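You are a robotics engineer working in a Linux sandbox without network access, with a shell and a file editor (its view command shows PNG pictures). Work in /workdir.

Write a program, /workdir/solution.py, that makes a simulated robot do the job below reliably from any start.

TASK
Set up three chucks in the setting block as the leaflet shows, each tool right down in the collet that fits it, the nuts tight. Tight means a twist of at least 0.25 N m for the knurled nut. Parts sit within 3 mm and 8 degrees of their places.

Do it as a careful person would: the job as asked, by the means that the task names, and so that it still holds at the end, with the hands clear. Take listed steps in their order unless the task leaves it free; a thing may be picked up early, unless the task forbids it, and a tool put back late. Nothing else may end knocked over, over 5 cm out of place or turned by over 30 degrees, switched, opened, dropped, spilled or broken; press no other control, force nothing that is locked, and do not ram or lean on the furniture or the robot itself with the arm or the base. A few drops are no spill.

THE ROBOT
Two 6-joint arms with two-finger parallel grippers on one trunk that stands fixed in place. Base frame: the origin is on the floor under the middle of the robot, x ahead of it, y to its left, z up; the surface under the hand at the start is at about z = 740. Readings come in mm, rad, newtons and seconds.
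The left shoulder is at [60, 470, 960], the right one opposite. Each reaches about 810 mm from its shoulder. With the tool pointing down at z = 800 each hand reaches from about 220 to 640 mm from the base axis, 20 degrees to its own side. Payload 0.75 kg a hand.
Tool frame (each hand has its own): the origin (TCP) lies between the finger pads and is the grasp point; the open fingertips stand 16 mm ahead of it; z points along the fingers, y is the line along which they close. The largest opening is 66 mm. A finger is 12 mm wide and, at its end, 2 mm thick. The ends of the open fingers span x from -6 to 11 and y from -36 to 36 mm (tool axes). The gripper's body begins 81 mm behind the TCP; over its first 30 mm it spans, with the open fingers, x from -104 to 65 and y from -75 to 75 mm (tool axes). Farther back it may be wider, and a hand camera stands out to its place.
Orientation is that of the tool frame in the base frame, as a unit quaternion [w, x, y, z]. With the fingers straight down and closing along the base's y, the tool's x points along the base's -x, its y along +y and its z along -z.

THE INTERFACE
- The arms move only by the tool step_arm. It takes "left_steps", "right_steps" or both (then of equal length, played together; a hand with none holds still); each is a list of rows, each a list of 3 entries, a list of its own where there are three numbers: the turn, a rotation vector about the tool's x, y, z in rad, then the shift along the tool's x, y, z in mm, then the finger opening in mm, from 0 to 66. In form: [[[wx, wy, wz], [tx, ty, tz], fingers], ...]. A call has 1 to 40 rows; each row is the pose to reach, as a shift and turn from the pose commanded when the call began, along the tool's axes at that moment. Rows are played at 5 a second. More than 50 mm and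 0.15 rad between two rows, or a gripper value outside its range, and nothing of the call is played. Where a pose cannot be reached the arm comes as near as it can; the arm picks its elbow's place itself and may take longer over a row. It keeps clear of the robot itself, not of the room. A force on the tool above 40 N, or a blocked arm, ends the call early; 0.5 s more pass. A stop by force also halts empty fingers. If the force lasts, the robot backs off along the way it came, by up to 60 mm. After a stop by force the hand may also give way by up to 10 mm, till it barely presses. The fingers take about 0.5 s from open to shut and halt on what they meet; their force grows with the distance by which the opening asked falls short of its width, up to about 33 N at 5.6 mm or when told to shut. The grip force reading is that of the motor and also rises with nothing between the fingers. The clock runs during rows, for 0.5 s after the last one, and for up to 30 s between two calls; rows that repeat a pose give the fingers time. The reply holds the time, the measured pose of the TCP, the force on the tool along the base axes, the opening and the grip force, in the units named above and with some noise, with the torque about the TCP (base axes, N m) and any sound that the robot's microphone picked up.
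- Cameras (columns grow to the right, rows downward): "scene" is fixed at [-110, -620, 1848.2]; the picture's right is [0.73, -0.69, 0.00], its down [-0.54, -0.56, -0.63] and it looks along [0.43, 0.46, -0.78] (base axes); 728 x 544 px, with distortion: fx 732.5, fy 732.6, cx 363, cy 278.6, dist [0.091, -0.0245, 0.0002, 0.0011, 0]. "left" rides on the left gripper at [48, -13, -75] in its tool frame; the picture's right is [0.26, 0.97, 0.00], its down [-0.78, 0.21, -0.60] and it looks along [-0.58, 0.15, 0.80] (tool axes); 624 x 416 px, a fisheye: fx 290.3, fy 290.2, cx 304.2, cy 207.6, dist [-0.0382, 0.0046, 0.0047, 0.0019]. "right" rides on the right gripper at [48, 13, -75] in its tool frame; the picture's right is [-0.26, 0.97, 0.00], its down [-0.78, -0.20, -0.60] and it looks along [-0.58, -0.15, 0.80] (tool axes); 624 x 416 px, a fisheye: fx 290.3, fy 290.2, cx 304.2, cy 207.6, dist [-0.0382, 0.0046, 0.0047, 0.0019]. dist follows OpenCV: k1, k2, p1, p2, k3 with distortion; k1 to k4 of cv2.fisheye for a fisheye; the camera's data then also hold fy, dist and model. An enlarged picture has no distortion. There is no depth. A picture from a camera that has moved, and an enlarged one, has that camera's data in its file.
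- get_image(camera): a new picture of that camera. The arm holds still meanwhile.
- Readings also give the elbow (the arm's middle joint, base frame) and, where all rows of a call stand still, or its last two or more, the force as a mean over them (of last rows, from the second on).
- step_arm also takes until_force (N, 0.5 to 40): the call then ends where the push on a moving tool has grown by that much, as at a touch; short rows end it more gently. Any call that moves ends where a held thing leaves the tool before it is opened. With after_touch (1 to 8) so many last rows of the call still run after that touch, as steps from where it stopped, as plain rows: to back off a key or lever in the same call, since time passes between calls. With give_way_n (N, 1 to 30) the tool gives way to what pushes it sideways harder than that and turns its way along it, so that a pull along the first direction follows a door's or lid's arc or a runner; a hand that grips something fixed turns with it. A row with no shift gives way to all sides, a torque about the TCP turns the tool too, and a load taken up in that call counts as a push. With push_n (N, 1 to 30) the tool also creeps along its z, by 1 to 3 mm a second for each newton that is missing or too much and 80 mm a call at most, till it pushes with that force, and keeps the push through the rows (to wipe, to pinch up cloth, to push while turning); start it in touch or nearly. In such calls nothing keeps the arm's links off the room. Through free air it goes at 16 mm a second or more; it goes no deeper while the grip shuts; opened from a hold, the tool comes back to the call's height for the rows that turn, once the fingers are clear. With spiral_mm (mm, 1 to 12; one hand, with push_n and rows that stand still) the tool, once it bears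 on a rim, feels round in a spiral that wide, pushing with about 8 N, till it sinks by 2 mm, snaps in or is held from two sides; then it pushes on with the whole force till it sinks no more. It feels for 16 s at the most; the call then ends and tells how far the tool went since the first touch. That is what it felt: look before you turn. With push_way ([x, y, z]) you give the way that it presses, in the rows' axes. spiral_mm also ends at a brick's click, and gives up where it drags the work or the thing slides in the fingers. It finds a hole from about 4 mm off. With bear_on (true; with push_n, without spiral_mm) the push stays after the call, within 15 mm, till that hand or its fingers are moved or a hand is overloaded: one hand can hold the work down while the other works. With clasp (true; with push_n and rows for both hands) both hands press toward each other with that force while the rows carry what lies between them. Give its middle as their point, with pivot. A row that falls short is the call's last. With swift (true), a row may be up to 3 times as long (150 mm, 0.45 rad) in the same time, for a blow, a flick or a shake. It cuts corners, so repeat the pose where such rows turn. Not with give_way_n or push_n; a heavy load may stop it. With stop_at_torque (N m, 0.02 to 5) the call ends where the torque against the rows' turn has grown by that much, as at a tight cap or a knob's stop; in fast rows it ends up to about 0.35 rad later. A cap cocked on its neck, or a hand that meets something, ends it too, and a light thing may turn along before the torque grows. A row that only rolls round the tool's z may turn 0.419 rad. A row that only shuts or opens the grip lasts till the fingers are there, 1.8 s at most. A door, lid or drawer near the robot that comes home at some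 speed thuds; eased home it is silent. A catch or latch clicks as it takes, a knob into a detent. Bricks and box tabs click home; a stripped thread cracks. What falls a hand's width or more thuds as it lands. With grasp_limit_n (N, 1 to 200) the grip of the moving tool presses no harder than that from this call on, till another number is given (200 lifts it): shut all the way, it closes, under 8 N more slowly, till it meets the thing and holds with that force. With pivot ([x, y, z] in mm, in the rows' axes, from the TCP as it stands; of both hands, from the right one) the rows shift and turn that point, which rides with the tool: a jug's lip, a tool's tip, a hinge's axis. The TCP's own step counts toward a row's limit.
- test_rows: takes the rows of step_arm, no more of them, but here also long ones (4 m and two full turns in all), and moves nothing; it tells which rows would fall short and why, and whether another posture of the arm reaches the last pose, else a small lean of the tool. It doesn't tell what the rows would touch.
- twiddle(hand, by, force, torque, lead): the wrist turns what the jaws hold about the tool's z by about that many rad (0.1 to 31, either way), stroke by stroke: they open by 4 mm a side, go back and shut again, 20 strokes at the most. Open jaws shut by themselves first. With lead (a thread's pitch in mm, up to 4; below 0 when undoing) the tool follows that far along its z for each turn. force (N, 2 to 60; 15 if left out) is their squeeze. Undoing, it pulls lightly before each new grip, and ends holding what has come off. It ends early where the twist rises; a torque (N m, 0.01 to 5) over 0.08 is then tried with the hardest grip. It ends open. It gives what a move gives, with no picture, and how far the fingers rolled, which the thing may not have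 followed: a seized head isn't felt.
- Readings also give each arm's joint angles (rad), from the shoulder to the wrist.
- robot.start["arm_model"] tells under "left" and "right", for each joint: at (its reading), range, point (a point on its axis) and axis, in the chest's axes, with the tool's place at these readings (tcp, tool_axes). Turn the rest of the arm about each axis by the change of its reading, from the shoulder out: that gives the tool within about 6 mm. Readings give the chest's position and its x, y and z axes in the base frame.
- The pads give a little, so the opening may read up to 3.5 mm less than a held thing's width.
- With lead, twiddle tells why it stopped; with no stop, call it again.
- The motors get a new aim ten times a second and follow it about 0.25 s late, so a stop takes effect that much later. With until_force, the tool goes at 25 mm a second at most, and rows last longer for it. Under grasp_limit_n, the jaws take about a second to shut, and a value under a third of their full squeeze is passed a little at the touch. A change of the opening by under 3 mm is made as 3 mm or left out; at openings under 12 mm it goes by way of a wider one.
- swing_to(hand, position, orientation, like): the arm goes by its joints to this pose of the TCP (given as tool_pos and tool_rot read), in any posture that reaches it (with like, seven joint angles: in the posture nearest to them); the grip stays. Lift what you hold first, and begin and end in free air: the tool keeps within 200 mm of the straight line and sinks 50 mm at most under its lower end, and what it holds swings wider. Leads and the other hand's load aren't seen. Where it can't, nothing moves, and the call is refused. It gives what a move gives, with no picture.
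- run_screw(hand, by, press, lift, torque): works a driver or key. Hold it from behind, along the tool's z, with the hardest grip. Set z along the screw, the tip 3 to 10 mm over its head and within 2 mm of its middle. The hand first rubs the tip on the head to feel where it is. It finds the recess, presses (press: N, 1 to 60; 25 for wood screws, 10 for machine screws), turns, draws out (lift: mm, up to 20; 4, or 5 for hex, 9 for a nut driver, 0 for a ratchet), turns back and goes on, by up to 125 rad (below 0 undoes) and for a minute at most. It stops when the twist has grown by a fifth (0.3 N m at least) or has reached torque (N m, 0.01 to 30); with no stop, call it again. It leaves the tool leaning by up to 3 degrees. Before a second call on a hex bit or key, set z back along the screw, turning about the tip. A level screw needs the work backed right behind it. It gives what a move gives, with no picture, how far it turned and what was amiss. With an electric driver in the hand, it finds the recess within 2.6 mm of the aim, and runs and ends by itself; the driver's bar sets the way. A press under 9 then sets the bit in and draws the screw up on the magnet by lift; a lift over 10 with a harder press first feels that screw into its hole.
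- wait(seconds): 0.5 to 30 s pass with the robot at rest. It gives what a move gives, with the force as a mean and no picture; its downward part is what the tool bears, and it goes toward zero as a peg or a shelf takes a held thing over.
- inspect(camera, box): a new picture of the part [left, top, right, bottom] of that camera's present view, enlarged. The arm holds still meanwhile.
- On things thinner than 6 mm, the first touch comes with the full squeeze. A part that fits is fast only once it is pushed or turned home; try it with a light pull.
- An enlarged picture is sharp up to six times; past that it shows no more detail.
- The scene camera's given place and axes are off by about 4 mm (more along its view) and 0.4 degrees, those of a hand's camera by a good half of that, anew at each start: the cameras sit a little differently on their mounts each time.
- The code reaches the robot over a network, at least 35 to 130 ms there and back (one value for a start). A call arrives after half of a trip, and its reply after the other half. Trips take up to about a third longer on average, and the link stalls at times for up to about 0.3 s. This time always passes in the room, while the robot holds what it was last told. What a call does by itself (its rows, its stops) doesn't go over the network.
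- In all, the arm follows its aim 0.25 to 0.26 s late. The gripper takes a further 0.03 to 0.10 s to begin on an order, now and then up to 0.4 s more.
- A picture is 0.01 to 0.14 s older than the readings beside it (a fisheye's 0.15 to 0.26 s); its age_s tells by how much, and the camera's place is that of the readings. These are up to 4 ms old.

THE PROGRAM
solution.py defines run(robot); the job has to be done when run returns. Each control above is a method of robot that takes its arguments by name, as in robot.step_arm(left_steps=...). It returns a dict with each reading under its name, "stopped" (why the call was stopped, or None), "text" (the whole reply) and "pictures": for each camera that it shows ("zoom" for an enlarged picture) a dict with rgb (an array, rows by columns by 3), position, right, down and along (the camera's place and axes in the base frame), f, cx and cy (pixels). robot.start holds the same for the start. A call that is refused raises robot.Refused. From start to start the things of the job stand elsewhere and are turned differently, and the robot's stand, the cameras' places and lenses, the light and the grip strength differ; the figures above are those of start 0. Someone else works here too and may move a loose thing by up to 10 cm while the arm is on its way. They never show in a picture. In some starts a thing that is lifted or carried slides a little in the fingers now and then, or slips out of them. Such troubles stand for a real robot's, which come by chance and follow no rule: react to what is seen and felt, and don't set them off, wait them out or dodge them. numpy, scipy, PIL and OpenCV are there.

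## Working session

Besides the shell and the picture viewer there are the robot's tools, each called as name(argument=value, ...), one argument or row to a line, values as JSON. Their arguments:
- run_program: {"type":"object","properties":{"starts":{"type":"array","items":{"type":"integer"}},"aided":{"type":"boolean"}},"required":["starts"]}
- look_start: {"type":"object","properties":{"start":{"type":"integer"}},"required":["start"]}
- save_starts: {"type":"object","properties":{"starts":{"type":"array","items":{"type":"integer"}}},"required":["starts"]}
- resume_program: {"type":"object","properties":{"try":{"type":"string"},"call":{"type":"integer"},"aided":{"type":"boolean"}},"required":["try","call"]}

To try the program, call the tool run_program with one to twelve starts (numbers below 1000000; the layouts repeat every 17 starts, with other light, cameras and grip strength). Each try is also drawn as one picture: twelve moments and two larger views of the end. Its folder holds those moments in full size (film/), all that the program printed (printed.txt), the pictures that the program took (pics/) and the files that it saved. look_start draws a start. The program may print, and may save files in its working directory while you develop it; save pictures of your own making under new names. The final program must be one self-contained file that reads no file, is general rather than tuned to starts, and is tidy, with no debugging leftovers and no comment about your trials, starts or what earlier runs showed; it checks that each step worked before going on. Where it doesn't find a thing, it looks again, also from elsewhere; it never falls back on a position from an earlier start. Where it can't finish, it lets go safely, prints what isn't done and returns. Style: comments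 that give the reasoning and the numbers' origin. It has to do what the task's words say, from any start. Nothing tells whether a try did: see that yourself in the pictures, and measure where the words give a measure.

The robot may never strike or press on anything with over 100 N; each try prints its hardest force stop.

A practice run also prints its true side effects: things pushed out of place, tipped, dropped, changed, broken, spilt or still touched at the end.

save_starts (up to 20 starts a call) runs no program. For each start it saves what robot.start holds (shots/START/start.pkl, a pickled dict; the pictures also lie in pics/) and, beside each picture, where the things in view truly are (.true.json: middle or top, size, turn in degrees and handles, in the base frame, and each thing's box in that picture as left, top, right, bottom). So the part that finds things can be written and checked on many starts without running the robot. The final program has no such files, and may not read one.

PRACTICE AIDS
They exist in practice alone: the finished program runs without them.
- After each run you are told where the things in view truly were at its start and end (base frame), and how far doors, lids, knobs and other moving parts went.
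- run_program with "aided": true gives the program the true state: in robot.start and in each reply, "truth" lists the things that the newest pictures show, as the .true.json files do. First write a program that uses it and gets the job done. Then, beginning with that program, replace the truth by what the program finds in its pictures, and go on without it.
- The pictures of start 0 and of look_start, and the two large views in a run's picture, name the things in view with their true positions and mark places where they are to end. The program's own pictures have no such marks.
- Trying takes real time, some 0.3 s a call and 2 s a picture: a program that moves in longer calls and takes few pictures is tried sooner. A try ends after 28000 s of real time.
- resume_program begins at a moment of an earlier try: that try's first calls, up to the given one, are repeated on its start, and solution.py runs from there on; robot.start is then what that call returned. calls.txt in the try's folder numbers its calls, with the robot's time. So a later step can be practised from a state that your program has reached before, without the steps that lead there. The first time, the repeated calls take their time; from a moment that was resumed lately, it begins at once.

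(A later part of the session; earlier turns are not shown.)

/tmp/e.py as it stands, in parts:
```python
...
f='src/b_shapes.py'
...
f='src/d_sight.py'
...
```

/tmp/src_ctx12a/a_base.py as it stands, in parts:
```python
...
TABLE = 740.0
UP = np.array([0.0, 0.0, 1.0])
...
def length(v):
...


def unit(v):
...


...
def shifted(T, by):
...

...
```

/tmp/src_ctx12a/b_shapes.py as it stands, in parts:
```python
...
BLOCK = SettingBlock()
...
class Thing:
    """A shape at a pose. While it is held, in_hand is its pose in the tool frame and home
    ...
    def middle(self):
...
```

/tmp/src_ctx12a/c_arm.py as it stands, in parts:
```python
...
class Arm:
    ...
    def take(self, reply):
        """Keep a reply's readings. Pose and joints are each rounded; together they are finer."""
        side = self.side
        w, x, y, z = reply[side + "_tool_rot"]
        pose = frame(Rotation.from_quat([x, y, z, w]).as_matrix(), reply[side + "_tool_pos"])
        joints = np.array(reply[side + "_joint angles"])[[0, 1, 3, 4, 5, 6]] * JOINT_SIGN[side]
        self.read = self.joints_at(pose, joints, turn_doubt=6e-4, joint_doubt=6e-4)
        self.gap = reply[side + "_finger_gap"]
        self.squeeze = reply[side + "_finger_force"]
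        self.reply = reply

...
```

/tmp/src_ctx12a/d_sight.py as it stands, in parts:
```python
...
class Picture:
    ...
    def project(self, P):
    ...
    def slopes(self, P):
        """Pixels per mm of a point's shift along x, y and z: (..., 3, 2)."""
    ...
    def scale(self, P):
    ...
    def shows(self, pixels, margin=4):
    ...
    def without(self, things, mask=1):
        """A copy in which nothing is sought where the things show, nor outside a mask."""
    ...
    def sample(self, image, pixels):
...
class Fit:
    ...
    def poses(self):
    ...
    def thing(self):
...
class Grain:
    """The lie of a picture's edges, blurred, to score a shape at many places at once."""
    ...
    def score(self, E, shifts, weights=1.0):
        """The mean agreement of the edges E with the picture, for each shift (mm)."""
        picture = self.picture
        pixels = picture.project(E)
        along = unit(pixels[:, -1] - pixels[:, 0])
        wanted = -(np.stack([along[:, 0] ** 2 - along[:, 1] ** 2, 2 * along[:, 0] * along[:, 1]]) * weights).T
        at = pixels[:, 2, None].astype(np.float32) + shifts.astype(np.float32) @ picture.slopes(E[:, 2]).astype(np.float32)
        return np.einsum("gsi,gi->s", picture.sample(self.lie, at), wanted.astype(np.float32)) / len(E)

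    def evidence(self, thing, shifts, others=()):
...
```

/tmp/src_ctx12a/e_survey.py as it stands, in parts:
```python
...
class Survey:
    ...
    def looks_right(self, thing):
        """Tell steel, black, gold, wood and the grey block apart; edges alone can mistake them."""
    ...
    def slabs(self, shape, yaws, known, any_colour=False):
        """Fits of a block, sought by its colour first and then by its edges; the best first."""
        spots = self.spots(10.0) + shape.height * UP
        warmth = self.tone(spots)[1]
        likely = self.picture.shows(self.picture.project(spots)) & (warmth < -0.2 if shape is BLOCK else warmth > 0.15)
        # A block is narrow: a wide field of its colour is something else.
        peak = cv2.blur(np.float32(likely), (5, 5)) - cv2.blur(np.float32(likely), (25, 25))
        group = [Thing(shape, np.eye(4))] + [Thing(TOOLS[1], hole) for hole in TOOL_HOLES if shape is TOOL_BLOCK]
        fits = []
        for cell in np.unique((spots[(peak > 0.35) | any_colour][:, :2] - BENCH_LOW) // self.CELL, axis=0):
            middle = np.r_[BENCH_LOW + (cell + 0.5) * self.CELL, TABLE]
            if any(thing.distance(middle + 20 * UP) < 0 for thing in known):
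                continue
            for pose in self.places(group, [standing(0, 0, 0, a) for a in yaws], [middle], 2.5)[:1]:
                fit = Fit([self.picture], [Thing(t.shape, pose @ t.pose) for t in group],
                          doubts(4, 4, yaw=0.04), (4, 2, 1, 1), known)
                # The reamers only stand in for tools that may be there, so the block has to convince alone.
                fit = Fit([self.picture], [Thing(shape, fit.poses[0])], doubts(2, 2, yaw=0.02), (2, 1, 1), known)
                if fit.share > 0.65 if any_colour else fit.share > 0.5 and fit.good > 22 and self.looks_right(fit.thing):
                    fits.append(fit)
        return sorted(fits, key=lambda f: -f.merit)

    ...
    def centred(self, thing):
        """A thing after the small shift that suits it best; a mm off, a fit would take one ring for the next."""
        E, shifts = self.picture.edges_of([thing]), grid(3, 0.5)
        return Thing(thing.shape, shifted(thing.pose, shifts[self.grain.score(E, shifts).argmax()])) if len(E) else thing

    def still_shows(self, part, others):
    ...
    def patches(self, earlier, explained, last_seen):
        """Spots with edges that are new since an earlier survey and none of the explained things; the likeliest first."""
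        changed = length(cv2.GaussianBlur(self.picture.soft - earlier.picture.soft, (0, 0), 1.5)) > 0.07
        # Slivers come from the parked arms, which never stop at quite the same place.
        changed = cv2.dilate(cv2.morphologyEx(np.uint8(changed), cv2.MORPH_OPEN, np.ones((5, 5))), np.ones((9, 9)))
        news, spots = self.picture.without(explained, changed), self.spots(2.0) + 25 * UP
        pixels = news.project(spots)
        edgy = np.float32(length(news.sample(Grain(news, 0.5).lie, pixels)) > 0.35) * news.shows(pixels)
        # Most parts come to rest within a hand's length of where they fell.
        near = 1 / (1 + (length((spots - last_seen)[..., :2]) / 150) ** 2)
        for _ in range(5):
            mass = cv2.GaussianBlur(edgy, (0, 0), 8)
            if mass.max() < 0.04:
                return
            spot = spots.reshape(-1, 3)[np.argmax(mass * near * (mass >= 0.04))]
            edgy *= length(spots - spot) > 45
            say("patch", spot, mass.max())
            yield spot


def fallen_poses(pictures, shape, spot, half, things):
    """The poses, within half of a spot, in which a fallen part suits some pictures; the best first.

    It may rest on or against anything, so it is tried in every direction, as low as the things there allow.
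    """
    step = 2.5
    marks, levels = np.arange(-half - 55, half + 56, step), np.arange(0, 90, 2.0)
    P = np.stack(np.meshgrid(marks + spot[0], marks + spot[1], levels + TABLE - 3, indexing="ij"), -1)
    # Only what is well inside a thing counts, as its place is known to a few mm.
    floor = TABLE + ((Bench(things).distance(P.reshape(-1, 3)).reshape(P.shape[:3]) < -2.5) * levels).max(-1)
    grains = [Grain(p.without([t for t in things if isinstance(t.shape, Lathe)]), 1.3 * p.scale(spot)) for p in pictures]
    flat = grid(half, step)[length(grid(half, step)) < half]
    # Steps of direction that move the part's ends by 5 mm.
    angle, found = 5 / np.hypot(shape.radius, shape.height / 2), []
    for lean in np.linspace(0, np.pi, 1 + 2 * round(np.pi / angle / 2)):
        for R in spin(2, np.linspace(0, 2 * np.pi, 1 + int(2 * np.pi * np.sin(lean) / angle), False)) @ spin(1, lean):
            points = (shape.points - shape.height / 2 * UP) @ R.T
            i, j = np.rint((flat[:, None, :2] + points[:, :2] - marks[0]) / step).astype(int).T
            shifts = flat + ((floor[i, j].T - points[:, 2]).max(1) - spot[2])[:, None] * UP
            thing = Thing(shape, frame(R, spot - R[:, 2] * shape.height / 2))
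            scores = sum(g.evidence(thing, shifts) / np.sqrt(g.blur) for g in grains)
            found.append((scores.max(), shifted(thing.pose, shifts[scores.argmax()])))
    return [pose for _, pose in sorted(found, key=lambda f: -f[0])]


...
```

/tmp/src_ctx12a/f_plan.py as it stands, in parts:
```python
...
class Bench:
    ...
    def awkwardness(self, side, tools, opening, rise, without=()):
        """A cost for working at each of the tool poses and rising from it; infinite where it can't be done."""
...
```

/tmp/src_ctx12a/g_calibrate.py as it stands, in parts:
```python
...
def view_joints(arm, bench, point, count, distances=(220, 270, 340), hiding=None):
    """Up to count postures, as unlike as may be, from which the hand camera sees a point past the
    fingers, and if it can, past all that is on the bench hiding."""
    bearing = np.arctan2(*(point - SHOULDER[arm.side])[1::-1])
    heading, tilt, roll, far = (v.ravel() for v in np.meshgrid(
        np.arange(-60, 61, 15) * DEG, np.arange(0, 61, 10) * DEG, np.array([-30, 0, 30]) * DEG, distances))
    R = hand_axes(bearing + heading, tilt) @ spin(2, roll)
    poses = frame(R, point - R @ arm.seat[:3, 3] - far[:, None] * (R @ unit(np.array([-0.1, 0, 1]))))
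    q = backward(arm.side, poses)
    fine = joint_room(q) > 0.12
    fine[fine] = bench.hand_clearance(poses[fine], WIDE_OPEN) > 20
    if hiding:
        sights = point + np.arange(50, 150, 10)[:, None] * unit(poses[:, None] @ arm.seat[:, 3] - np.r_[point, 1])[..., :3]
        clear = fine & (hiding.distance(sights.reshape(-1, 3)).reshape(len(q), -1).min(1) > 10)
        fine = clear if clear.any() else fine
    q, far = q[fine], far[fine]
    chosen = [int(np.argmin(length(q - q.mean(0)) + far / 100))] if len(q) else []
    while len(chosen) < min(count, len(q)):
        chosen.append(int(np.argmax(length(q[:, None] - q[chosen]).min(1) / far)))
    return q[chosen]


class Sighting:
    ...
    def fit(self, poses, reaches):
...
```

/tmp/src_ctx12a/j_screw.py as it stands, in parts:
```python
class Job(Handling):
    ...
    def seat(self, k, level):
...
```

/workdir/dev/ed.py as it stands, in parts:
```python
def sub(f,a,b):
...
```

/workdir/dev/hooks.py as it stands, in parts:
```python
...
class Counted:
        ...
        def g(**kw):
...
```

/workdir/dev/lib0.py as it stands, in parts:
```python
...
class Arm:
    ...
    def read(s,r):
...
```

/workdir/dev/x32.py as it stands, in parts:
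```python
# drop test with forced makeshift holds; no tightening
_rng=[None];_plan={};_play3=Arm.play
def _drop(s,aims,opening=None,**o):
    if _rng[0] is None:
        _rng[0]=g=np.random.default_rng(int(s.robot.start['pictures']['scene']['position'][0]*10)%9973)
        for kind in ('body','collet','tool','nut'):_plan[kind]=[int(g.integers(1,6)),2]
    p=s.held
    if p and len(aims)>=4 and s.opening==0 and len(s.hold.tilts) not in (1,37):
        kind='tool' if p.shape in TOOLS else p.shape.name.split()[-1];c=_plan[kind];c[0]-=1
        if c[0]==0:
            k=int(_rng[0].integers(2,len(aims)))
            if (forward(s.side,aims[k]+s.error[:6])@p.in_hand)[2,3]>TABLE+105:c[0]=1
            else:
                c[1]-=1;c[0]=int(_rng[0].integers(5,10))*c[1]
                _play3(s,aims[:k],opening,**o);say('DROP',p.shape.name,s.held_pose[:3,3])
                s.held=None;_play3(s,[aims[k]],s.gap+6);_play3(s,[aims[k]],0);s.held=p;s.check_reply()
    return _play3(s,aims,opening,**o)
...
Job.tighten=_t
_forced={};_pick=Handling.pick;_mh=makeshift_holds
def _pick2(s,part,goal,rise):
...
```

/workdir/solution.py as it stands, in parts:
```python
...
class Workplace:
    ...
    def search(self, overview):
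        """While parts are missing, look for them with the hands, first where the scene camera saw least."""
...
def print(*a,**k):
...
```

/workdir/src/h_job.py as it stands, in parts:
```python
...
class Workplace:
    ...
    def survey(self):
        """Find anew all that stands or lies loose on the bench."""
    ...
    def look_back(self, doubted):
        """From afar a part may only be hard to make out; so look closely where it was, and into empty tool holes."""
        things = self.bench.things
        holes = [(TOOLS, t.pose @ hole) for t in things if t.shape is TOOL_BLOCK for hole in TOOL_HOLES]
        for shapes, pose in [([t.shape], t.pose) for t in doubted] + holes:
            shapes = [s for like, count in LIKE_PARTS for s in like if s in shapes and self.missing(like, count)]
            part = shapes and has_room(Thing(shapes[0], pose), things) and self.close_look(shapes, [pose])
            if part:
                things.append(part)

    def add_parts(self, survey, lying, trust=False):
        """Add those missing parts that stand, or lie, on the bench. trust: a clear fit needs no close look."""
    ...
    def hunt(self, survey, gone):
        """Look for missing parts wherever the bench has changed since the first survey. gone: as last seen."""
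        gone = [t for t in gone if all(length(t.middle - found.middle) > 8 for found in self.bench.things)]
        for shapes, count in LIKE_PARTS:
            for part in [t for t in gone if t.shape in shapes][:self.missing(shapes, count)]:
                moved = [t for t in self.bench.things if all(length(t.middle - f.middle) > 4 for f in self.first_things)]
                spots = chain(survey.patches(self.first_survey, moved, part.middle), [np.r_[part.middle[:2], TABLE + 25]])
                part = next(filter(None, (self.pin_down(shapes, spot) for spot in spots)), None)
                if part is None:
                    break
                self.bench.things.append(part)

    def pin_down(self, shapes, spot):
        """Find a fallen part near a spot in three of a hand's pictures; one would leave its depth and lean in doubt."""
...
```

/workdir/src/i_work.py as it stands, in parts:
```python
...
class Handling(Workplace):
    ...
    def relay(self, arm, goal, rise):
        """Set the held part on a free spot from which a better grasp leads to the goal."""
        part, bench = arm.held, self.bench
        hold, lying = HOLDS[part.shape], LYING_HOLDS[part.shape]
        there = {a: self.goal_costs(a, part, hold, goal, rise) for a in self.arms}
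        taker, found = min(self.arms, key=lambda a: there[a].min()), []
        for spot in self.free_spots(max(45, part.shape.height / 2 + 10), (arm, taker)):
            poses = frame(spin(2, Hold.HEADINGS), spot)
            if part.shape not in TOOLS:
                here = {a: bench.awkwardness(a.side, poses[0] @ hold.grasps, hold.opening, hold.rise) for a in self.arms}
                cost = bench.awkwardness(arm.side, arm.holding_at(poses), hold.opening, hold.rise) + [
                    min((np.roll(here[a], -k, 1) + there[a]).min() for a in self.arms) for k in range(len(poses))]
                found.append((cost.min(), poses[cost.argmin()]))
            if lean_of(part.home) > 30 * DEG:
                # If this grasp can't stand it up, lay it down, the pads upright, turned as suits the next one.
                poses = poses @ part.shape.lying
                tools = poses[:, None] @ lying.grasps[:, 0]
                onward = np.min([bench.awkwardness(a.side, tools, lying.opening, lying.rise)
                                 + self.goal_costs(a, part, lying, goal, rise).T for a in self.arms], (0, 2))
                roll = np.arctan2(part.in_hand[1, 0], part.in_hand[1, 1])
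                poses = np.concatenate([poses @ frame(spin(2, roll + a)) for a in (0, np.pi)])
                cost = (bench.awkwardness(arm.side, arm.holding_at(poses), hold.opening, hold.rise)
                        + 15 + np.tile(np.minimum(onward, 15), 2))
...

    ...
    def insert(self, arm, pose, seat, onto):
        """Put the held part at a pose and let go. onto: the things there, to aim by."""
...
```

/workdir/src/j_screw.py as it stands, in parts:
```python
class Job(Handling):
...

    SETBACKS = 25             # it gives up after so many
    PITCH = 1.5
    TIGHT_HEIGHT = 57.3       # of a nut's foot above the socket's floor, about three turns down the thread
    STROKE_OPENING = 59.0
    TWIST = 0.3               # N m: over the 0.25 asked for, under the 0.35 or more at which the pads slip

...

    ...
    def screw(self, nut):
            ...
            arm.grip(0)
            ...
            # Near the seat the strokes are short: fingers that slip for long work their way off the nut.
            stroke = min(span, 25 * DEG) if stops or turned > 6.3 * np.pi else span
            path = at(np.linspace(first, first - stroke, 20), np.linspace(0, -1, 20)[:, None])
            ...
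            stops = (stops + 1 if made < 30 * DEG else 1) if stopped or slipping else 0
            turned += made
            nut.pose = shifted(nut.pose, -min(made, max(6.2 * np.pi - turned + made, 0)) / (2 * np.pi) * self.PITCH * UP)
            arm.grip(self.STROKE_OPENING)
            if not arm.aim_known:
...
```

View /tmp/m.png

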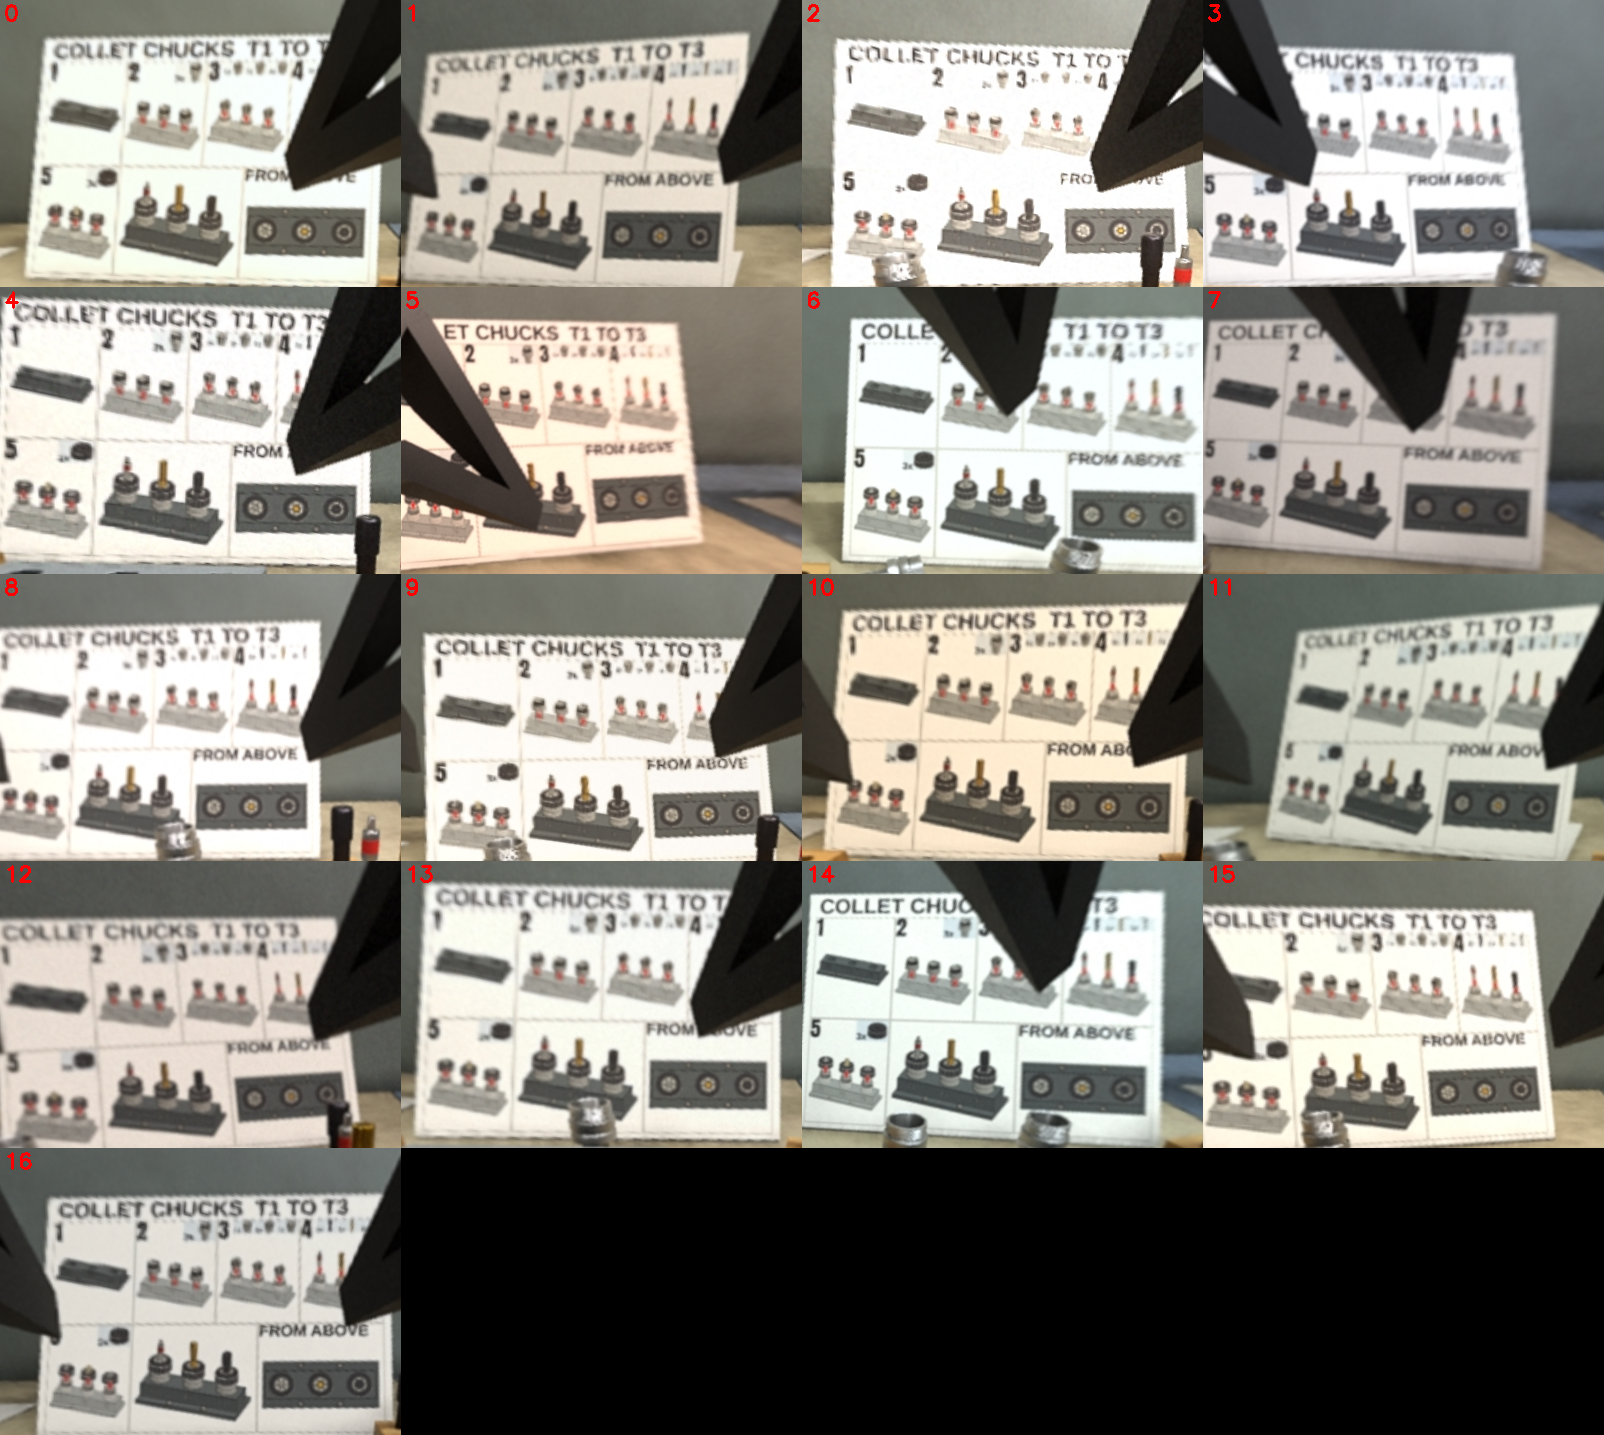

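```bash
cd /workdir && cat > dev/lint.py <<'E'
import ast,re,sys,collections,builtins
s=open('/workdir/solution.py').read();T=ast.parse(s)
for n,l in enumerate(s.split('\n'),1):
    if len(l)>120:print('long',n,len(l),l.strip()[:60])
    if l!=l.rstrip():print('trailing',n)
loads=collections.Counter();attrs=collections.Counter()
for x in ast.walk(T):
    if isinstance(x,ast.Name) and isinstance(x.ctx,ast.Load):loads[x.id]+=1
    if isinstance(x,ast.Attribute) and isinstance(x.ctx,ast.Load):attrs[x.attr]+=1
defined=set(dir(builtins))
for x in ast.walk(T):
    if isinstance(x,(ast.FunctionDef,ast.ClassDef)):
        defined.add(x.name)
        if not loads[x.name]+attrs[x.name] and not x.name.startswith('__'):print('unused def',x.name)
    if isinstance(x,ast.alias):
        defined.add(x.asname or x.name)
        if not loads[x.asname or x.name]:print('unused import',x.name)
    if isinstance(x,ast.Name) and isinstance(x.ctx,ast.Store):
        defined.add(x.id)
        if not loads[x.id]+attrs[x.id] and x.id!='_':print('unused name',x.id,x.lineno)
    if isinstance(x,ast.Attribute) and isinstance(x.ctx,ast.Store) and not attrs[x.attr]:print('unused attr',x.attr,x.lineno)
    if isinstance(x,ast.arg):defined.add(x.arg)
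    if isinstance(x,ast.ExceptHandler) and x.name:defined.add(x.name)
    if isinstance(x,ast.FunctionDef):
        L={y.id for y in ast.walk(x) if isinstance(y,ast.Name) and isinstance(y.ctx,ast.Load)}
        for y in ast.walk(x):
            if isinstance(y,ast.Name) and isinstance(y.ctx,ast.Store) and y.id not in L and y.id!='_':print('unused local',x.name,y.id,y.lineno)
        for a in x.args.args:
            if a.arg not in L and a.arg not in('self','cls'):print('unused arg',x.name,a.arg)
print('undefined',[k for k in loads if k not in defined])
print(len(s.split('\n')),'lines')
print([l for l in s.split('\n') if re.search(r'#.*\b(trial|start \d|run \d|earlier run|tried|debug|TODO)',l,re.I)])
E
python3 dev/build.py final && python3 dev/lint.py
```

```text
long 955 123 at = pixels[:, 2, None].astype(np.float32) + shifts.astype(n
long 1177 121 if fit.share > 0.65 if any_colour else fit.share > 0.5 and f
long 1215 121 return Thing(thing.shape, shifted(thing.pose, shifts[self.gr
long 1225 122 """Spots with edges that are new since an earlier survey and
long 1253 121 grains = [Grain(p.without([t for t in things if isinstance(t
long 1532 123 sights = point + np.arange(50, 150, 10)[:, None] * unit(pose
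long 1773 121 moved = [t for t in self.bench.things if all(length(t.middle
long 1774 122 spots = chain(survey.patches(self.first_survey, moved, part.
long 2119 121 here = {a: bench.awkwardness(a.side, poses[0] @ hold.grasps,
long 2388 121 nut.pose = shifted(nut.pose, -min(made, max(6.2 * np.pi - tu
unused arg edges eye
unused attr squeeze 548
undefined []
2445 lines
['                # The flats have under 2 degrees of play, so after a miss they are tried to either side.']
```

```bash
cd /workdir && python3 - <<'E'
import sys; sys.path.insert(0,'dev')
from ed import sub
sub('src/c_arm.py','''        self.squeeze = reply[side + "_finger_force"]
''','''        self.squeeze = reply[side + "_finger_force"]  # dev
''')
sub('src/d_sight.py','''        at = pixels[:, 2, None].astype(np.float32) + shifts.astype(np.float32) @ picture.slopes(E[:, 2]).astype(np.float32)
        return np.einsum("gsi,gi->s", picture.sample(self.lie, at), wanted.astype(np.float32)) / len(E)
''','''        at = np.float32(pixels[:, 2, None]) + np.float32(shifts) @ np.float32(picture.slopes(E[:, 2]))
        return np.einsum("gsi,gi->s", picture.sample(self.lie, at), np.float32(wanted)) / len(E)
''')
sub('src/e_survey.py','''                if fit.share > 0.65 if any_colour else fit.share > 0.5 and fit.good > 22 and self.looks_right(fit.thing):
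''','''                likely = fit.share > 0.5 and fit.good > 22 and self.looks_right(fit.thing)
                if fit.share > 0.65 if any_colour else likely:
''')
sub('src/e_survey.py','''        likely = self.picture.shows(self.picture.project(spots)) & (warmth < -0.2 if shape is BLOCK else warmth > 0.15)
        # A block is narrow: a wide field of its colour is something else.
        peak = cv2.blur(np.float32(likely), (5, 5)) - cv2.blur(np.float32(likely), (25, 25))
''','''        alike = self.picture.shows(self.picture.project(spots)) & (warmth < -0.2 if shape is BLOCK else warmth > 0.15)
        # A block is narrow: a wide field of its colour is something else.
        peak = cv2.blur(np.float32(alike), (5, 5)) - cv2.blur(np.float32(alike), (25, 25))
''')
sub('src/e_survey.py','''        return Thing(thing.shape, shifted(thing.pose, shifts[self.grain.score(E, shifts).argmax()])) if len(E) else thing
''','''        best = shifts[self.grain.score(E, shifts).argmax()] if len(E) else 0
        return Thing(thing.shape, shifted(thing.pose, best))
''')
sub('src/e_survey.py','''"""Spots with edges that are new since an earlier survey and none of the explained things; the likeliest first."""''',
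 '''"""Spots with edges that are new since an earlier survey, other than the explained things; likeliest first."""''')
sub('src/e_survey.py','''    grains = [Grain(p.without([t for t in things if isinstance(t.shape, Lathe)]), 1.3 * p.scale(spot)) for p in pictures]
''','''    parts = [t for t in things if isinstance(t.shape, Lathe)]
    grains = [Grain(p.without(parts), 1.3 * p.scale(spot)) for p in pictures]
''')
sub('src/g_calibrate.py','''        sights = point + np.arange(50, 150, 10)[:, None] * unit(poses[:, None] @ arm.seat[:, 3] - np.r_[point, 1])[..., :3]
''','''        eyes = (poses @ arm.seat)[:, None, :3, 3]
        sights = point + np.arange(50, 150, 10)[:, None] * unit(eyes - point)
''')
sub('src/h_job.py','''        gone = [t for t in gone if all(length(t.middle - found.middle) > 8 for found in self.bench.things)]
''','''        things = self.bench.things
        gone = [t for t in gone if all(length(t.middle - found.middle) > 8 for found in things)]
''')
sub('src/h_job.py','''                moved = [t for t in self.bench.things if all(length(t.middle - f.middle) > 4 for f in self.first_things)]
                spots = chain(survey.patches(self.first_survey, moved, part.middle), [np.r_[part.middle[:2], TABLE + 25]])
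''','''                moved = [t for t in things if all(length(t.middle - f.middle) > 4 for f in self.first_things)]
                below = np.r_[part.middle[:2], TABLE + 25]
                spots = chain(survey.patches(self.first_survey, moved, part.middle), [below])
''')
sub('src/h_job.py','''                    break
                self.bench.things.append(part)
''','''                    break
                things.append(part)
''')
sub('src/i_work.py','''                here = {a: bench.awkwardness(a.side, poses[0] @ hold.grasps, hold.opening, hold.rise) for a in self.arms}
''','''                tools = poses[0] @ hold.grasps
                here = {a: bench.awkwardness(a.side, tools, hold.opening, hold.rise) for a in self.arms}
''')
sub('src/j_screw.py','''            turned += made
            nut.pose = shifted(nut.pose, -min(made, max(6.2 * np.pi - turned + made, 0)) / (2 * np.pi) * self.PITCH * UP)
''','''            sunk = min(made, max(self.THREAD - turned, 0)) / (2 * np.pi) * self.PITCH
            nut.pose, turned = shifted(nut.pose, -sunk * UP), turned + made
''')
sub('src/j_screw.py','''turned > 6.3 * np.pi else span''','''turned > self.THREAD + 0.3 else span''')
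sub('src/j_screw.py','''    PITCH = 1.5
''','''    PITCH = 1.5
    THREAD = 6.2 * np.pi      # how far the hand turns from a nut's first touch to its seat
''')
E
python3 dev/build.py final && python3 dev/lint.py; sed -n 1,20p src/j_screw.py
```

```text
unused arg edges eye
undefined []
2452 lines
['                # The flats have under 2 degrees of play, so after a miss they are tried to either side.']
class Job(Handling):
    """Builds up the chucks, checks each part and tightens the nuts."""

    SETBACKS = 25             # it gives up after so many
    PITCH = 1.5
    THREAD = 6.2 * np.pi      # how far the hand turns from a nut's first touch to its seat
    TIGHT_HEIGHT = 57.3       # of a nut's foot above the socket's floor, about three turns down the thread
    STROKE_OPENING = 59.0
    TWIST = 0.3               # N m: over the 0.25 asked for, under the 0.35 or more at which the pads slip

    def __init__(self, robot):
        super().__init__(robot)
        self.tight = [False] * 3

    def seat(self, k, level):
        return shifted(self.socket(k), SEATS[level].height * UP)

    def fit_next(self, k):
        """Fit the next part of chuck k, and see that it is home."""
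        stack = self.stacks[k]
```

```bash
cd /workdir && python3 - <<'E'
s=open('dev/x32.py').read()
s=s[:s.index('_forced={}')].replace('with forced makeshift holds','').replace('int(g.integers(1,6)),2]','int(g.integers(1,9)),1+(kind=="tool")]')
open('dev/x35.py','w').write(s)
E
python3 dev/build.py dev/x35.py
```

```text
(no output)
```

run_program(
  starts=[210,211,212,213,214,215,216,217],
)

```text
start 210: the program ran to its end; ended at 885 s after 342 calls; force stops 0; side effects: none; picture: runs/049_start210/film.png
truly, at the start (base frame, mm): chuck body middle [392.0, 222.0, 773.0], turned -91.0 degrees; small collet middle [315.0, -17.0, 760.0], turned -91.0 degrees; edge finder middle [532.0, -220.0, 790.0], turned -92.0 degrees; chuck body middle [620.0, -104.0, 773.0], turned -65.0 degrees; medium collet middle [329.0, 128.0, 760.0], turned 47.0 degrees; reamer middle [477.0, -218.0, 794.0], turned -92.0 degrees; chuck body middle [631.0, 70.0, 760.0], turned 26.0 degrees; large collet middle [486.0, 62.0, 760.0], turned -178.0 degrees; test bar middle [587.0, -222.0, 788.0], turned -92.0 degrees; knurled nut middle [383.0, -84.0, 752.0], turned 25.0 degrees; knurled nut middle [360.0, -210.0, 752.0], turned 176.0 degrees; knurled nut middle [360.0, -304.0, 752.0], turned -7.0 degrees; locking pin middle [400.0, 316.0, 764.0], turned -90.0 degrees; pin rest middle [400.0, 305.0, 752.0], turned -90.0 degrees; chuck block middle [549.0, 166.0, 755.0], turned -91.0 degrees; letter t type middle [367.0, 431.0, 767.0], turned -90.0 degrees
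truly, at the end (base frame, mm): chuck body middle [540.0, 15.0, 783.0], turned -91.0 degrees; small collet middle [315.0, -17.0, 760.0], turned -91.0 degrees; edge finder middle [532.0, -220.0, 790.0], turned -92.0 degrees; chuck body middle [540.0, -60.0, 783.0], turned -90.0 degrees; medium collet middle [329.0, 128.0, 760.0], turned 47.0 degrees; reamer middle [477.0, -218.0, 794.0], turned -92.0 degrees; chuck body middle [638.0, -16.0, 760.0], turned 57.0 degrees; large collet middle [486.0, 62.0, 760.0], turned -178.0 degrees; test bar middle [587.0, -222.0, 788.0], turned -92.0 degrees; knurled nut middle [383.0, -84.0, 752.0], turned 25.0 degrees; knurled nut middle [360.0, -210.0, 752.0], turned 176.0 degrees; knurled nut middle [360.0, -304.0, 752.0], turned -7.0 degrees
T2: the chuck body slipped out of the fingers
T2: no hand can take the chuck body where it is
T2: the chuck body slipped out of the fingers
T3: no hand can take the chuck body where it is
T3: no hand can take the chuck body where it is
T3: no hand can take the chuck body where it is
T3: no hand can take the chuck body where it is
Giving up: there is no room for a hand at the chuck body
Not done - T1: small collet, edge finder, knurled nut, tightening; T2: medium collet, reamer, knurled nut, tightening; T3: chuck body, large collet, test bar, knurled nut, tightening

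start 211: the program ran to its end; ended at 2730 s after 803 calls; force stops 0; side effects: none; picture: runs/049_start211/film.png
truly, at the start (base frame, mm): chuck body middle [448.0, -21.0, 773.0], turned 3.0 degrees; small collet middle [326.0, 134.0, 760.0], turned -164.0 degrees; edge finder middle [535.0, -253.0, 790.0], turned -113.0 degrees; chuck body middle [482.0, 218.0, 773.0], turned 121.0 degrees; medium collet middle [316.0, 206.0, 760.0], turned 160.0 degrees; reamer middle [484.0, -231.0, 794.0], turned -113.0 degrees; chuck body middle [629.0, 179.0, 773.0], turned -19.0 degrees; large collet middle [365.0, -8.0, 760.0], turned -128.0 degrees; test bar middle [585.0, -275.0, 788.0], turned -113.0 degrees; knurled nut middle [374.0, -109.0, 752.0], turned 2.0 degrees; knurled nut middle [322.0, -179.0, 752.0], turned -179.0 degrees; knurled nut middle [398.0, -233.0, 752.0], turned -72.0 degrees; tool block middle [535.0, -253.0, 757.0], turned -113.0 degrees; locking pin middle [400.0, 316.0, 764.0], turned -90.0 degrees; pin rest middle [400.0, 305.0, 752.0], turned -90.0 degrees; locator screw middle [458.0, -425.0, 767.0], turned -90.0 degrees
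truly, at the end (base frame, mm): chuck body middle [540.0, -60.0, 783.0], turned -89.0 degrees; small collet middle [326.0, 134.0, 760.0], turned -164.0 degrees; edge finder middle [535.0, -253.0, 790.0], turned -113.0 degrees; chuck body middle [540.0, 15.0, 783.0], turned 89.0 degrees; medium collet middle [316.0, 206.0, 760.0], turned 160.0 degrees; reamer middle [484.0, -231.0, 794.0], turned -113.0 degrees; chuck body middle [708.0, 165.0, 760.0], turned -41.0 degrees; large collet middle [365.0, -8.0, 760.0], turned -128.0 degrees; test bar middle [585.0, -275.0, 788.0], turned -113.0 degrees; knurled nut middle [374.0, -109.0, 752.0], turned 2.0 degrees; knurled nut middle [322.0, -179.0, 752.0], turned -179.0 degrees; knurled nut middle [398.0, -233.0, 752.0], turned -72.0 degrees
T2: the chuck body is not where it was
T2: the chuck body slipped out of the fingers
Giving up: no chuck body is in sight
Not done - T1: small collet, edge finder, knurled nut, tightening; T2: medium collet, reamer, knurled nut, tightening; T3: chuck body, large collet, test bar, knurled nut, tightening

start 212: the program ran to its end; ended at 896 s after 566 calls; force stops 0; side effects: none; picture: runs/049_start212/film.png
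truly, at the start (base frame, mm): chuck body middle [464.0, -141.0, 773.0], turned 165.0 degrees; small collet middle [342.0, 56.0, 760.0], turned 155.0 degrees; edge finder middle [541.0, -230.0, 790.0], turned -72.0 degrees; chuck body middle [625.0, -55.0, 773.0], turned -88.0 degrees; medium collet middle [308.0, 236.0, 760.0], turned -130.0 degrees; reamer middle [489.0, -247.0, 794.0], turned -72.0 degrees; chuck body middle [337.0, 140.0, 773.0], turned -126.0 degrees; large collet middle [372.0, -82.0, 760.0], turned -18.0 degrees; test bar middle [593.0, -213.0, 788.0], turned -72.0 degrees; knurled nut middle [432.0, 7.0, 752.0], turned -151.0 degrees; knurled nut middle [356.0, -161.0, 752.0], turned 147.0 degrees; knurled nut middle [383.0, -300.0, 752.0], turned 146.0 degrees; locking pin middle [400.0, 316.0, 764.0], turned -90.0 degrees; tool block middle [541.0, -230.0, 757.0], turned -72.0 degrees; pin rest middle [400.0, 305.0, 752.0], turned -90.0 degrees; locator screw middle [458.0, -425.0, 767.0], turned -90.0 degrees
truly, at the end (base frame, mm): chuck body middle [540.0, -134.0, 783.0], turned 89.0 degrees; small collet middle [539.0, 15.0, 810.0], turned -152.0 degrees; edge finder middle [539.0, 15.0, 834.0], turned -117.0 degrees; chuck body middle [540.0, -60.0, 783.0], turned -91.0 degrees; medium collet middle [540.0, -61.0, 810.0], turned -82.0 degrees; reamer middle [540.0, -60.0, 838.0], turned -6.0 degrees; chuck body middle [540.0, 15.0, 783.0], turned -92.0 degrees; large collet middle [540.0, -134.0, 810.0], turned -133.0 degrees; test bar middle [540.0, -134.0, 832.0], turned -121.0 degrees; knurled nut middle [540.0, 15.0, 823.0], turned -101.0 degrees; knurled nut middle [540.0, -60.0, 823.0], turned 148.0 degrees; knurled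 nut middle [540.0, -134.0, 823.0], turned 86.0 degrees
T3: the chuck body slipped out of the fingers
T1: the small collet slipped out of the fingers
T3: the test bar slipped out of the fingers
T2: the knurled nut slipped out of the fingers
All three chucks are set up and tight.

start 213: the program ran to its end; ended at 1117 s after 675 calls; force stops 0; side effects: none; picture: runs/049_start213/film.png
truly, at the start (base frame, mm): chuck body middle [619.0, -102.0, 773.0], turned -42.0 degrees; small collet middle [315.0, -22.0, 760.0], turned 74.0 degrees; edge finder middle [559.0, -365.0, 790.0], turned -67.0 degrees; chuck body middle [416.0, -204.0, 773.0], turned -122.0 degrees; medium collet middle [347.0, 64.0, 760.0], turned -51.0 degrees; reamer middle [508.0, -386.0, 794.0], turned -67.0 degrees; chuck body middle [451.0, 103.0, 773.0], turned 172.0 degrees; large collet middle [414.0, -114.0, 760.0], turned -110.0 degrees; test bar middle [610.0, -343.0, 788.0], turned -67.0 degrees; knurled nut middle [337.0, -142.0, 752.0], turned 132.0 degrees; knurled nut middle [399.0, -348.0, 752.0], turned 108.0 degrees; knurled nut middle [324.0, -398.0, 752.0], turned -87.0 degrees; locking pin middle [400.0, 216.0, 764.0], turned -90.0 degrees; chuck block middle [503.0, 55.0, 755.0], turned -96.0 degrees; pin rest middle [400.0, 205.0, 752.0], turned -90.0 degrees; letter t type middle [367.0, 331.0, 767.0], turned -90.0 degrees
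truly, at the end (base frame, mm): chuck body middle [540.0, -85.0, 783.0], turned -91.0 degrees; small collet middle [539.0, -86.0, 810.0], turned 2.0 degrees; edge finder middle [539.0, -86.0, 834.0], turned 33.0 degrees; chuck body middle [540.0, -159.0, 783.0], turned 89.0 degrees; medium collet middle [540.0, -159.0, 810.0], turned -55.0 degrees; reamer middle [541.0, -159.0, 838.0], turned -128.0 degrees; chuck body middle [540.0, -234.0, 783.0], turned 89.0 degrees; large collet middle [540.0, -235.0, 810.0], turned 119.0 degrees; test bar middle [540.0, -235.0, 832.0], turned -70.0 degrees; knurled nut middle [540.0, -85.0, 823.0], turned 134.0 degrees; knurled nut middle [540.0, -159.0, 823.0], turned 67.0 degrees; knurled nut middle [540.0, -234.0, 823.0], turned 22.0 degrees
T1: the chuck body slipped out of the fingers
T1: no hand can take the chuck body where it is
T3: no hand can take the chuck body where it is
T2: the medium collet slipped out of the fingers
T2: the reamer slipped out of the fingers
T3: the test bar slipped out of the fingers
T2: the knurled nut slipped out of the fingers
All three chucks are set up and tight.

start 214: the program ran to its end; ended at 970 s after 652 calls; force stops 0; side effects: none; picture: runs/049_start214/film.png
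truly, at the start (base frame, mm): chuck body middle [307.0, -179.0, 773.0], turned 116.0 degrees; small collet middle [325.0, -111.0, 760.0], turned 130.0 degrees; edge finder middle [532.0, -352.0, 790.0], turned -80.0 degrees; chuck body middle [446.0, -31.0, 773.0], turned 175.0 degrees; medium collet middle [427.0, 100.0, 760.0], turned -159.0 degrees; reamer middle [478.0, -362.0, 794.0], turned -80.0 degrees; chuck body middle [588.0, 139.0, 773.0], turned 113.0 degrees; large collet middle [441.0, -85.0, 760.0], turned -172.0 degrees; test bar middle [586.0, -343.0, 788.0], turned -80.0 degrees; knurled nut middle [436.0, -156.0, 752.0], turned -116.0 degrees; knurled nut middle [441.0, -256.0, 752.0], turned -25.0 degrees; knurled nut middle [341.0, -284.0, 752.0], turned -91.0 degrees; locking pin middle [400.0, 216.0, 764.0], turned -90.0 degrees; pin rest middle [400.0, 205.0, 752.0], turned -90.0 degrees; chuck block middle [525.0, 32.0, 755.0], turned -90.0 degrees; letter h type middle [413.0, 331.0, 767.0], turned -90.0 degrees
truly, at the end (base frame, mm): chuck body middle [540.0, -235.0, 783.0], turned 93.0 degrees; small collet middle [540.0, -85.0, 810.0], turned -14.0 degrees; edge finder middle [540.0, -85.0, 834.0], turned -130.0 degrees; chuck body middle [540.0, -160.0, 783.0], turned 90.0 degrees; medium collet middle [540.0, -161.0, 810.0], turned -155.0 degrees; reamer middle [539.0, -161.0, 838.0], turned 33.0 degrees; chuck body middle [540.0, -85.0, 783.0], turned -90.0 degrees; large collet middle [540.0, -235.0, 810.0], turned -173.0 degrees; test bar middle [540.0, -236.0, 832.0], turned -117.0 degrees; knurled nut middle [540.0, -85.0, 823.0], turned -110.0 degrees; knurled nut middle [540.0, -160.0, 823.0], turned -112.0 degrees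; knurled nut middle [540.0, -235.0, 823.0], turned 140.0 degrees
T1: the chuck body slipped out of the fingers
T2: the medium collet slipped out of the fingers
T2: the reamer slipped out of the fingers
T2: the reamer has slid in the fingers
T3: the test bar slipped out of the fingers
T2: the knurled nut slipped out of the fingers
T2: the knurled nut is not where it was
All three chucks are set up and tight.

start 215: the program ran to its end; ended at 783 s after 572 calls; force stops 0; side effects: none; picture: runs/049_start215/film.png
truly, at the start (base frame, mm): chuck body middle [479.0, -259.0, 773.0], turned 53.0 degrees; small collet middle [295.0, -70.0, 760.0], turned -122.0 degrees; edge finder middle [540.0, -355.0, 790.0], turned -104.0 degrees; chuck body middle [555.0, -29.0, 773.0], turned 114.0 degrees; medium collet middle [324.0, 9.0, 760.0], turned 91.0 degrees; reamer middle [487.0, -342.0, 794.0], turned -104.0 degrees; chuck body middle [504.0, 116.0, 773.0], turned -99.0 degrees; large collet middle [362.0, -64.0, 760.0], turned 158.0 degrees; test bar middle [594.0, -368.0, 788.0], turned -104.0 degrees; knurled nut middle [468.0, -135.0, 752.0], turned -114.0 degrees; knurled nut middle [321.0, -180.0, 752.0], turned 67.0 degrees; knurled nut middle [394.0, -259.0, 752.0], turned -78.0 degrees; locking pin middle [400.0, 216.0, 764.0], turned -90.0 degrees; pin rest middle [400.0, 205.0, 752.0], turned -90.0 degrees; chuck block middle [525.0, 32.0, 755.0], turned -90.0 degrees; tool block middle [540.0, -355.0, 757.0], turned -104.0 degrees
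truly, at the end (base frame, mm): chuck body middle [540.0, -235.0, 783.0], turned 89.0 degrees; small collet middle [540.0, -86.0, 810.0], turned -36.0 degrees; edge finder middle [540.0, -85.0, 834.0], turned -131.0 degrees; chuck body middle [540.0, -160.0, 783.0], turned 88.0 degrees; medium collet middle [540.0, -160.0, 810.0], turned 92.0 degrees; reamer middle [540.0, -160.0, 838.0], turned -178.0 degrees; chuck body middle [540.0, -85.0, 783.0], turned -87.0 degrees; large collet middle [539.0, -234.0, 810.0], turned 159.0 degrees; test bar middle [539.0, -234.0, 832.0], turned -160.0 degrees; knurled nut middle [540.0, -85.0, 823.0], turned -114.0 degrees; knurled nut middle [540.0, -160.0, 823.0], turned -178.0 degrees; knurled nut middle [540.0, -235.0, 823.0], turned 117.0 degrees
T1: the chuck body slipped out of the fingers
T1: the small collet slipped out of the fingers
T3: the test bar slipped out of the fingers
T2: the knurled nut slipped out of the fingers
All three chucks are set up and tight.

start 216: the program ran to its end; ended at 778 s after 544 calls; force stops 0; side effects: none; picture: runs/049_start216/film.png
truly, at the start (base frame, mm): chuck body middle [587.0, 28.0, 773.0], turned 111.0 degrees; small collet middle [419.0, 4.0, 760.0], turned -167.0 degrees; edge finder middle [533.0, -259.0, 790.0], turned -89.0 degrees; chuck body middle [340.0, 45.0, 773.0], turned 98.0 degrees; medium collet middle [423.0, 145.0, 760.0], turned -85.0 degrees; reamer middle [478.0, -261.0, 794.0], turned -89.0 degrees; chuck body middle [514.0, 211.0, 773.0], turned -89.0 degrees; large collet middle [312.0, -179.0, 760.0], turned 22.0 degrees; test bar middle [588.0, -258.0, 788.0], turned -89.0 degrees; knurled nut middle [387.0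, -96.0, 752.0], turned 153.0 degrees; knurled nut middle [338.0, -263.0, 752.0], turned -115.0 degrees; knurled nut middle [381.0, -362.0, 752.0], turned -11.0 degrees; locking pin middle [400.0, 266.0, 764.0], turned -90.0 degrees; pin rest middle [400.0, 255.0, 752.0], turned -90.0 degrees; letter t type middle [367.0, 381.0, 767.0], turned -90.0 degrees; letter h type middle [413.0, 381.0, 767.0], turned -90.0 degrees
truly, at the end (base frame, mm): chuck body middle [540.0, -185.0, 783.0], turned 90.0 degrees; small collet middle [540.0, -36.0, 810.0], turned 147.0 degrees; edge finder middle [540.0, -36.0, 834.0], turned -130.0 degrees; chuck body middle [540.0, -110.0, 783.0], turned 90.0 degrees; medium collet middle [540.0, -110.0, 810.0], turned -69.0 degrees; reamer middle [541.0, -110.0, 838.0], turned -141.0 degrees; chuck body middle [540.0, -35.0, 783.0], turned -92.0 degrees; large collet middle [540.0, -184.0, 810.0], turned -123.0 degrees; test bar middle [540.0, -184.0, 832.0], turned -154.0 degrees; knurled nut middle [540.0, -35.0, 823.0], turned 157.0 degrees; knurled nut middle [540.0, -110.0, 823.0], turned 14.0 degrees; knurled nut middle [540.0, -185.0, 823.0], turned -96.0 degrees
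T2: the chuck body slipped out of the fingers
T2: the medium collet slipped out of the fingers
T2: the reamer slipped out of the fingers
T2: the knurled nut slipped out of the fingers
All three chucks are set up and tight.

start 217: the program ran to its end; ended at 780 s after 535 calls; force stops 0; side effects: none; picture: runs/049_start217/film.png
truly, at the start (base frame, mm): chuck body middle [363.0, 193.0, 773.0], turned -77.0 degrees; small collet middle [525.0, 115.0, 760.0], turned -9.0 degrees; edge finder middle [538.0, -233.0, 790.0], turned -102.0 degrees; chuck body middle [570.0, 275.0, 773.0], turned 43.0 degrees; medium collet middle [315.0, 21.0, 760.0], turned 101.0 degrees; reamer middle [484.0, -221.0, 794.0], turned -102.0 degrees; chuck body middle [616.0, -40.0, 773.0], turned 153.0 degrees; large collet middle [393.0, 64.0, 760.0], turned 2.0 degrees; test bar middle [592.0, -244.0, 788.0], turned -102.0 degrees; knurled nut middle [395.0, -4.0, 752.0], turned -82.0 degrees; knurled nut middle [366.0, -98.0, 752.0], turned -113.0 degrees; knurled nut middle [374.0, -230.0, 752.0], turned 89.0 degrees; locking pin middle [400.0, 366.0, 764.0], turned -90.0 degrees; pin rest middle [400.0, 355.0, 752.0], turned -90.0 degrees; chuck block middle [525.0, 182.0, 755.0], turned -90.0 degrees; letter t type middle [367.0, 481.0, 767.0], turned -90.0 degrees
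truly, at the end (base frame, mm): chuck body middle [540.0, -10.0, 783.0], turned -89.0 degrees; small collet middle [540.0, 64.0, 810.0], turned 20.0 degrees; edge finder middle [540.0, 64.0, 834.0], turned -127.0 degrees; chuck body middle [540.0, 65.0, 783.0], turned 89.0 degrees; medium collet middle [539.0, -10.0, 810.0], turned 33.0 degrees; reamer middle [539.0, -10.0, 838.0], turned -13.0 degrees; chuck body middle [540.0, -85.0, 783.0], turned 90.0 degrees; large collet middle [540.0, -84.0, 810.0], turned -13.0 degrees; test bar middle [540.0, -84.0, 832.0], turned -122.0 degrees; knurled nut middle [540.0, 65.0, 823.0], turned -32.0 degrees; knurled nut middle [540.0, -10.0, 823.0], turned 136.0 degrees; knurled nut middle [540.0, -85.0, 823.0], turned 38.0 degrees
T2: the chuck body slipped out of the fingers
T1: the small collet slipped out of the fingers
T2: the reamer slipped out of the fingers
T3: the test bar slipped out of the fingers
T2: the knurled nut slipped out of the fingers
All three chucks are set up and tight.
```

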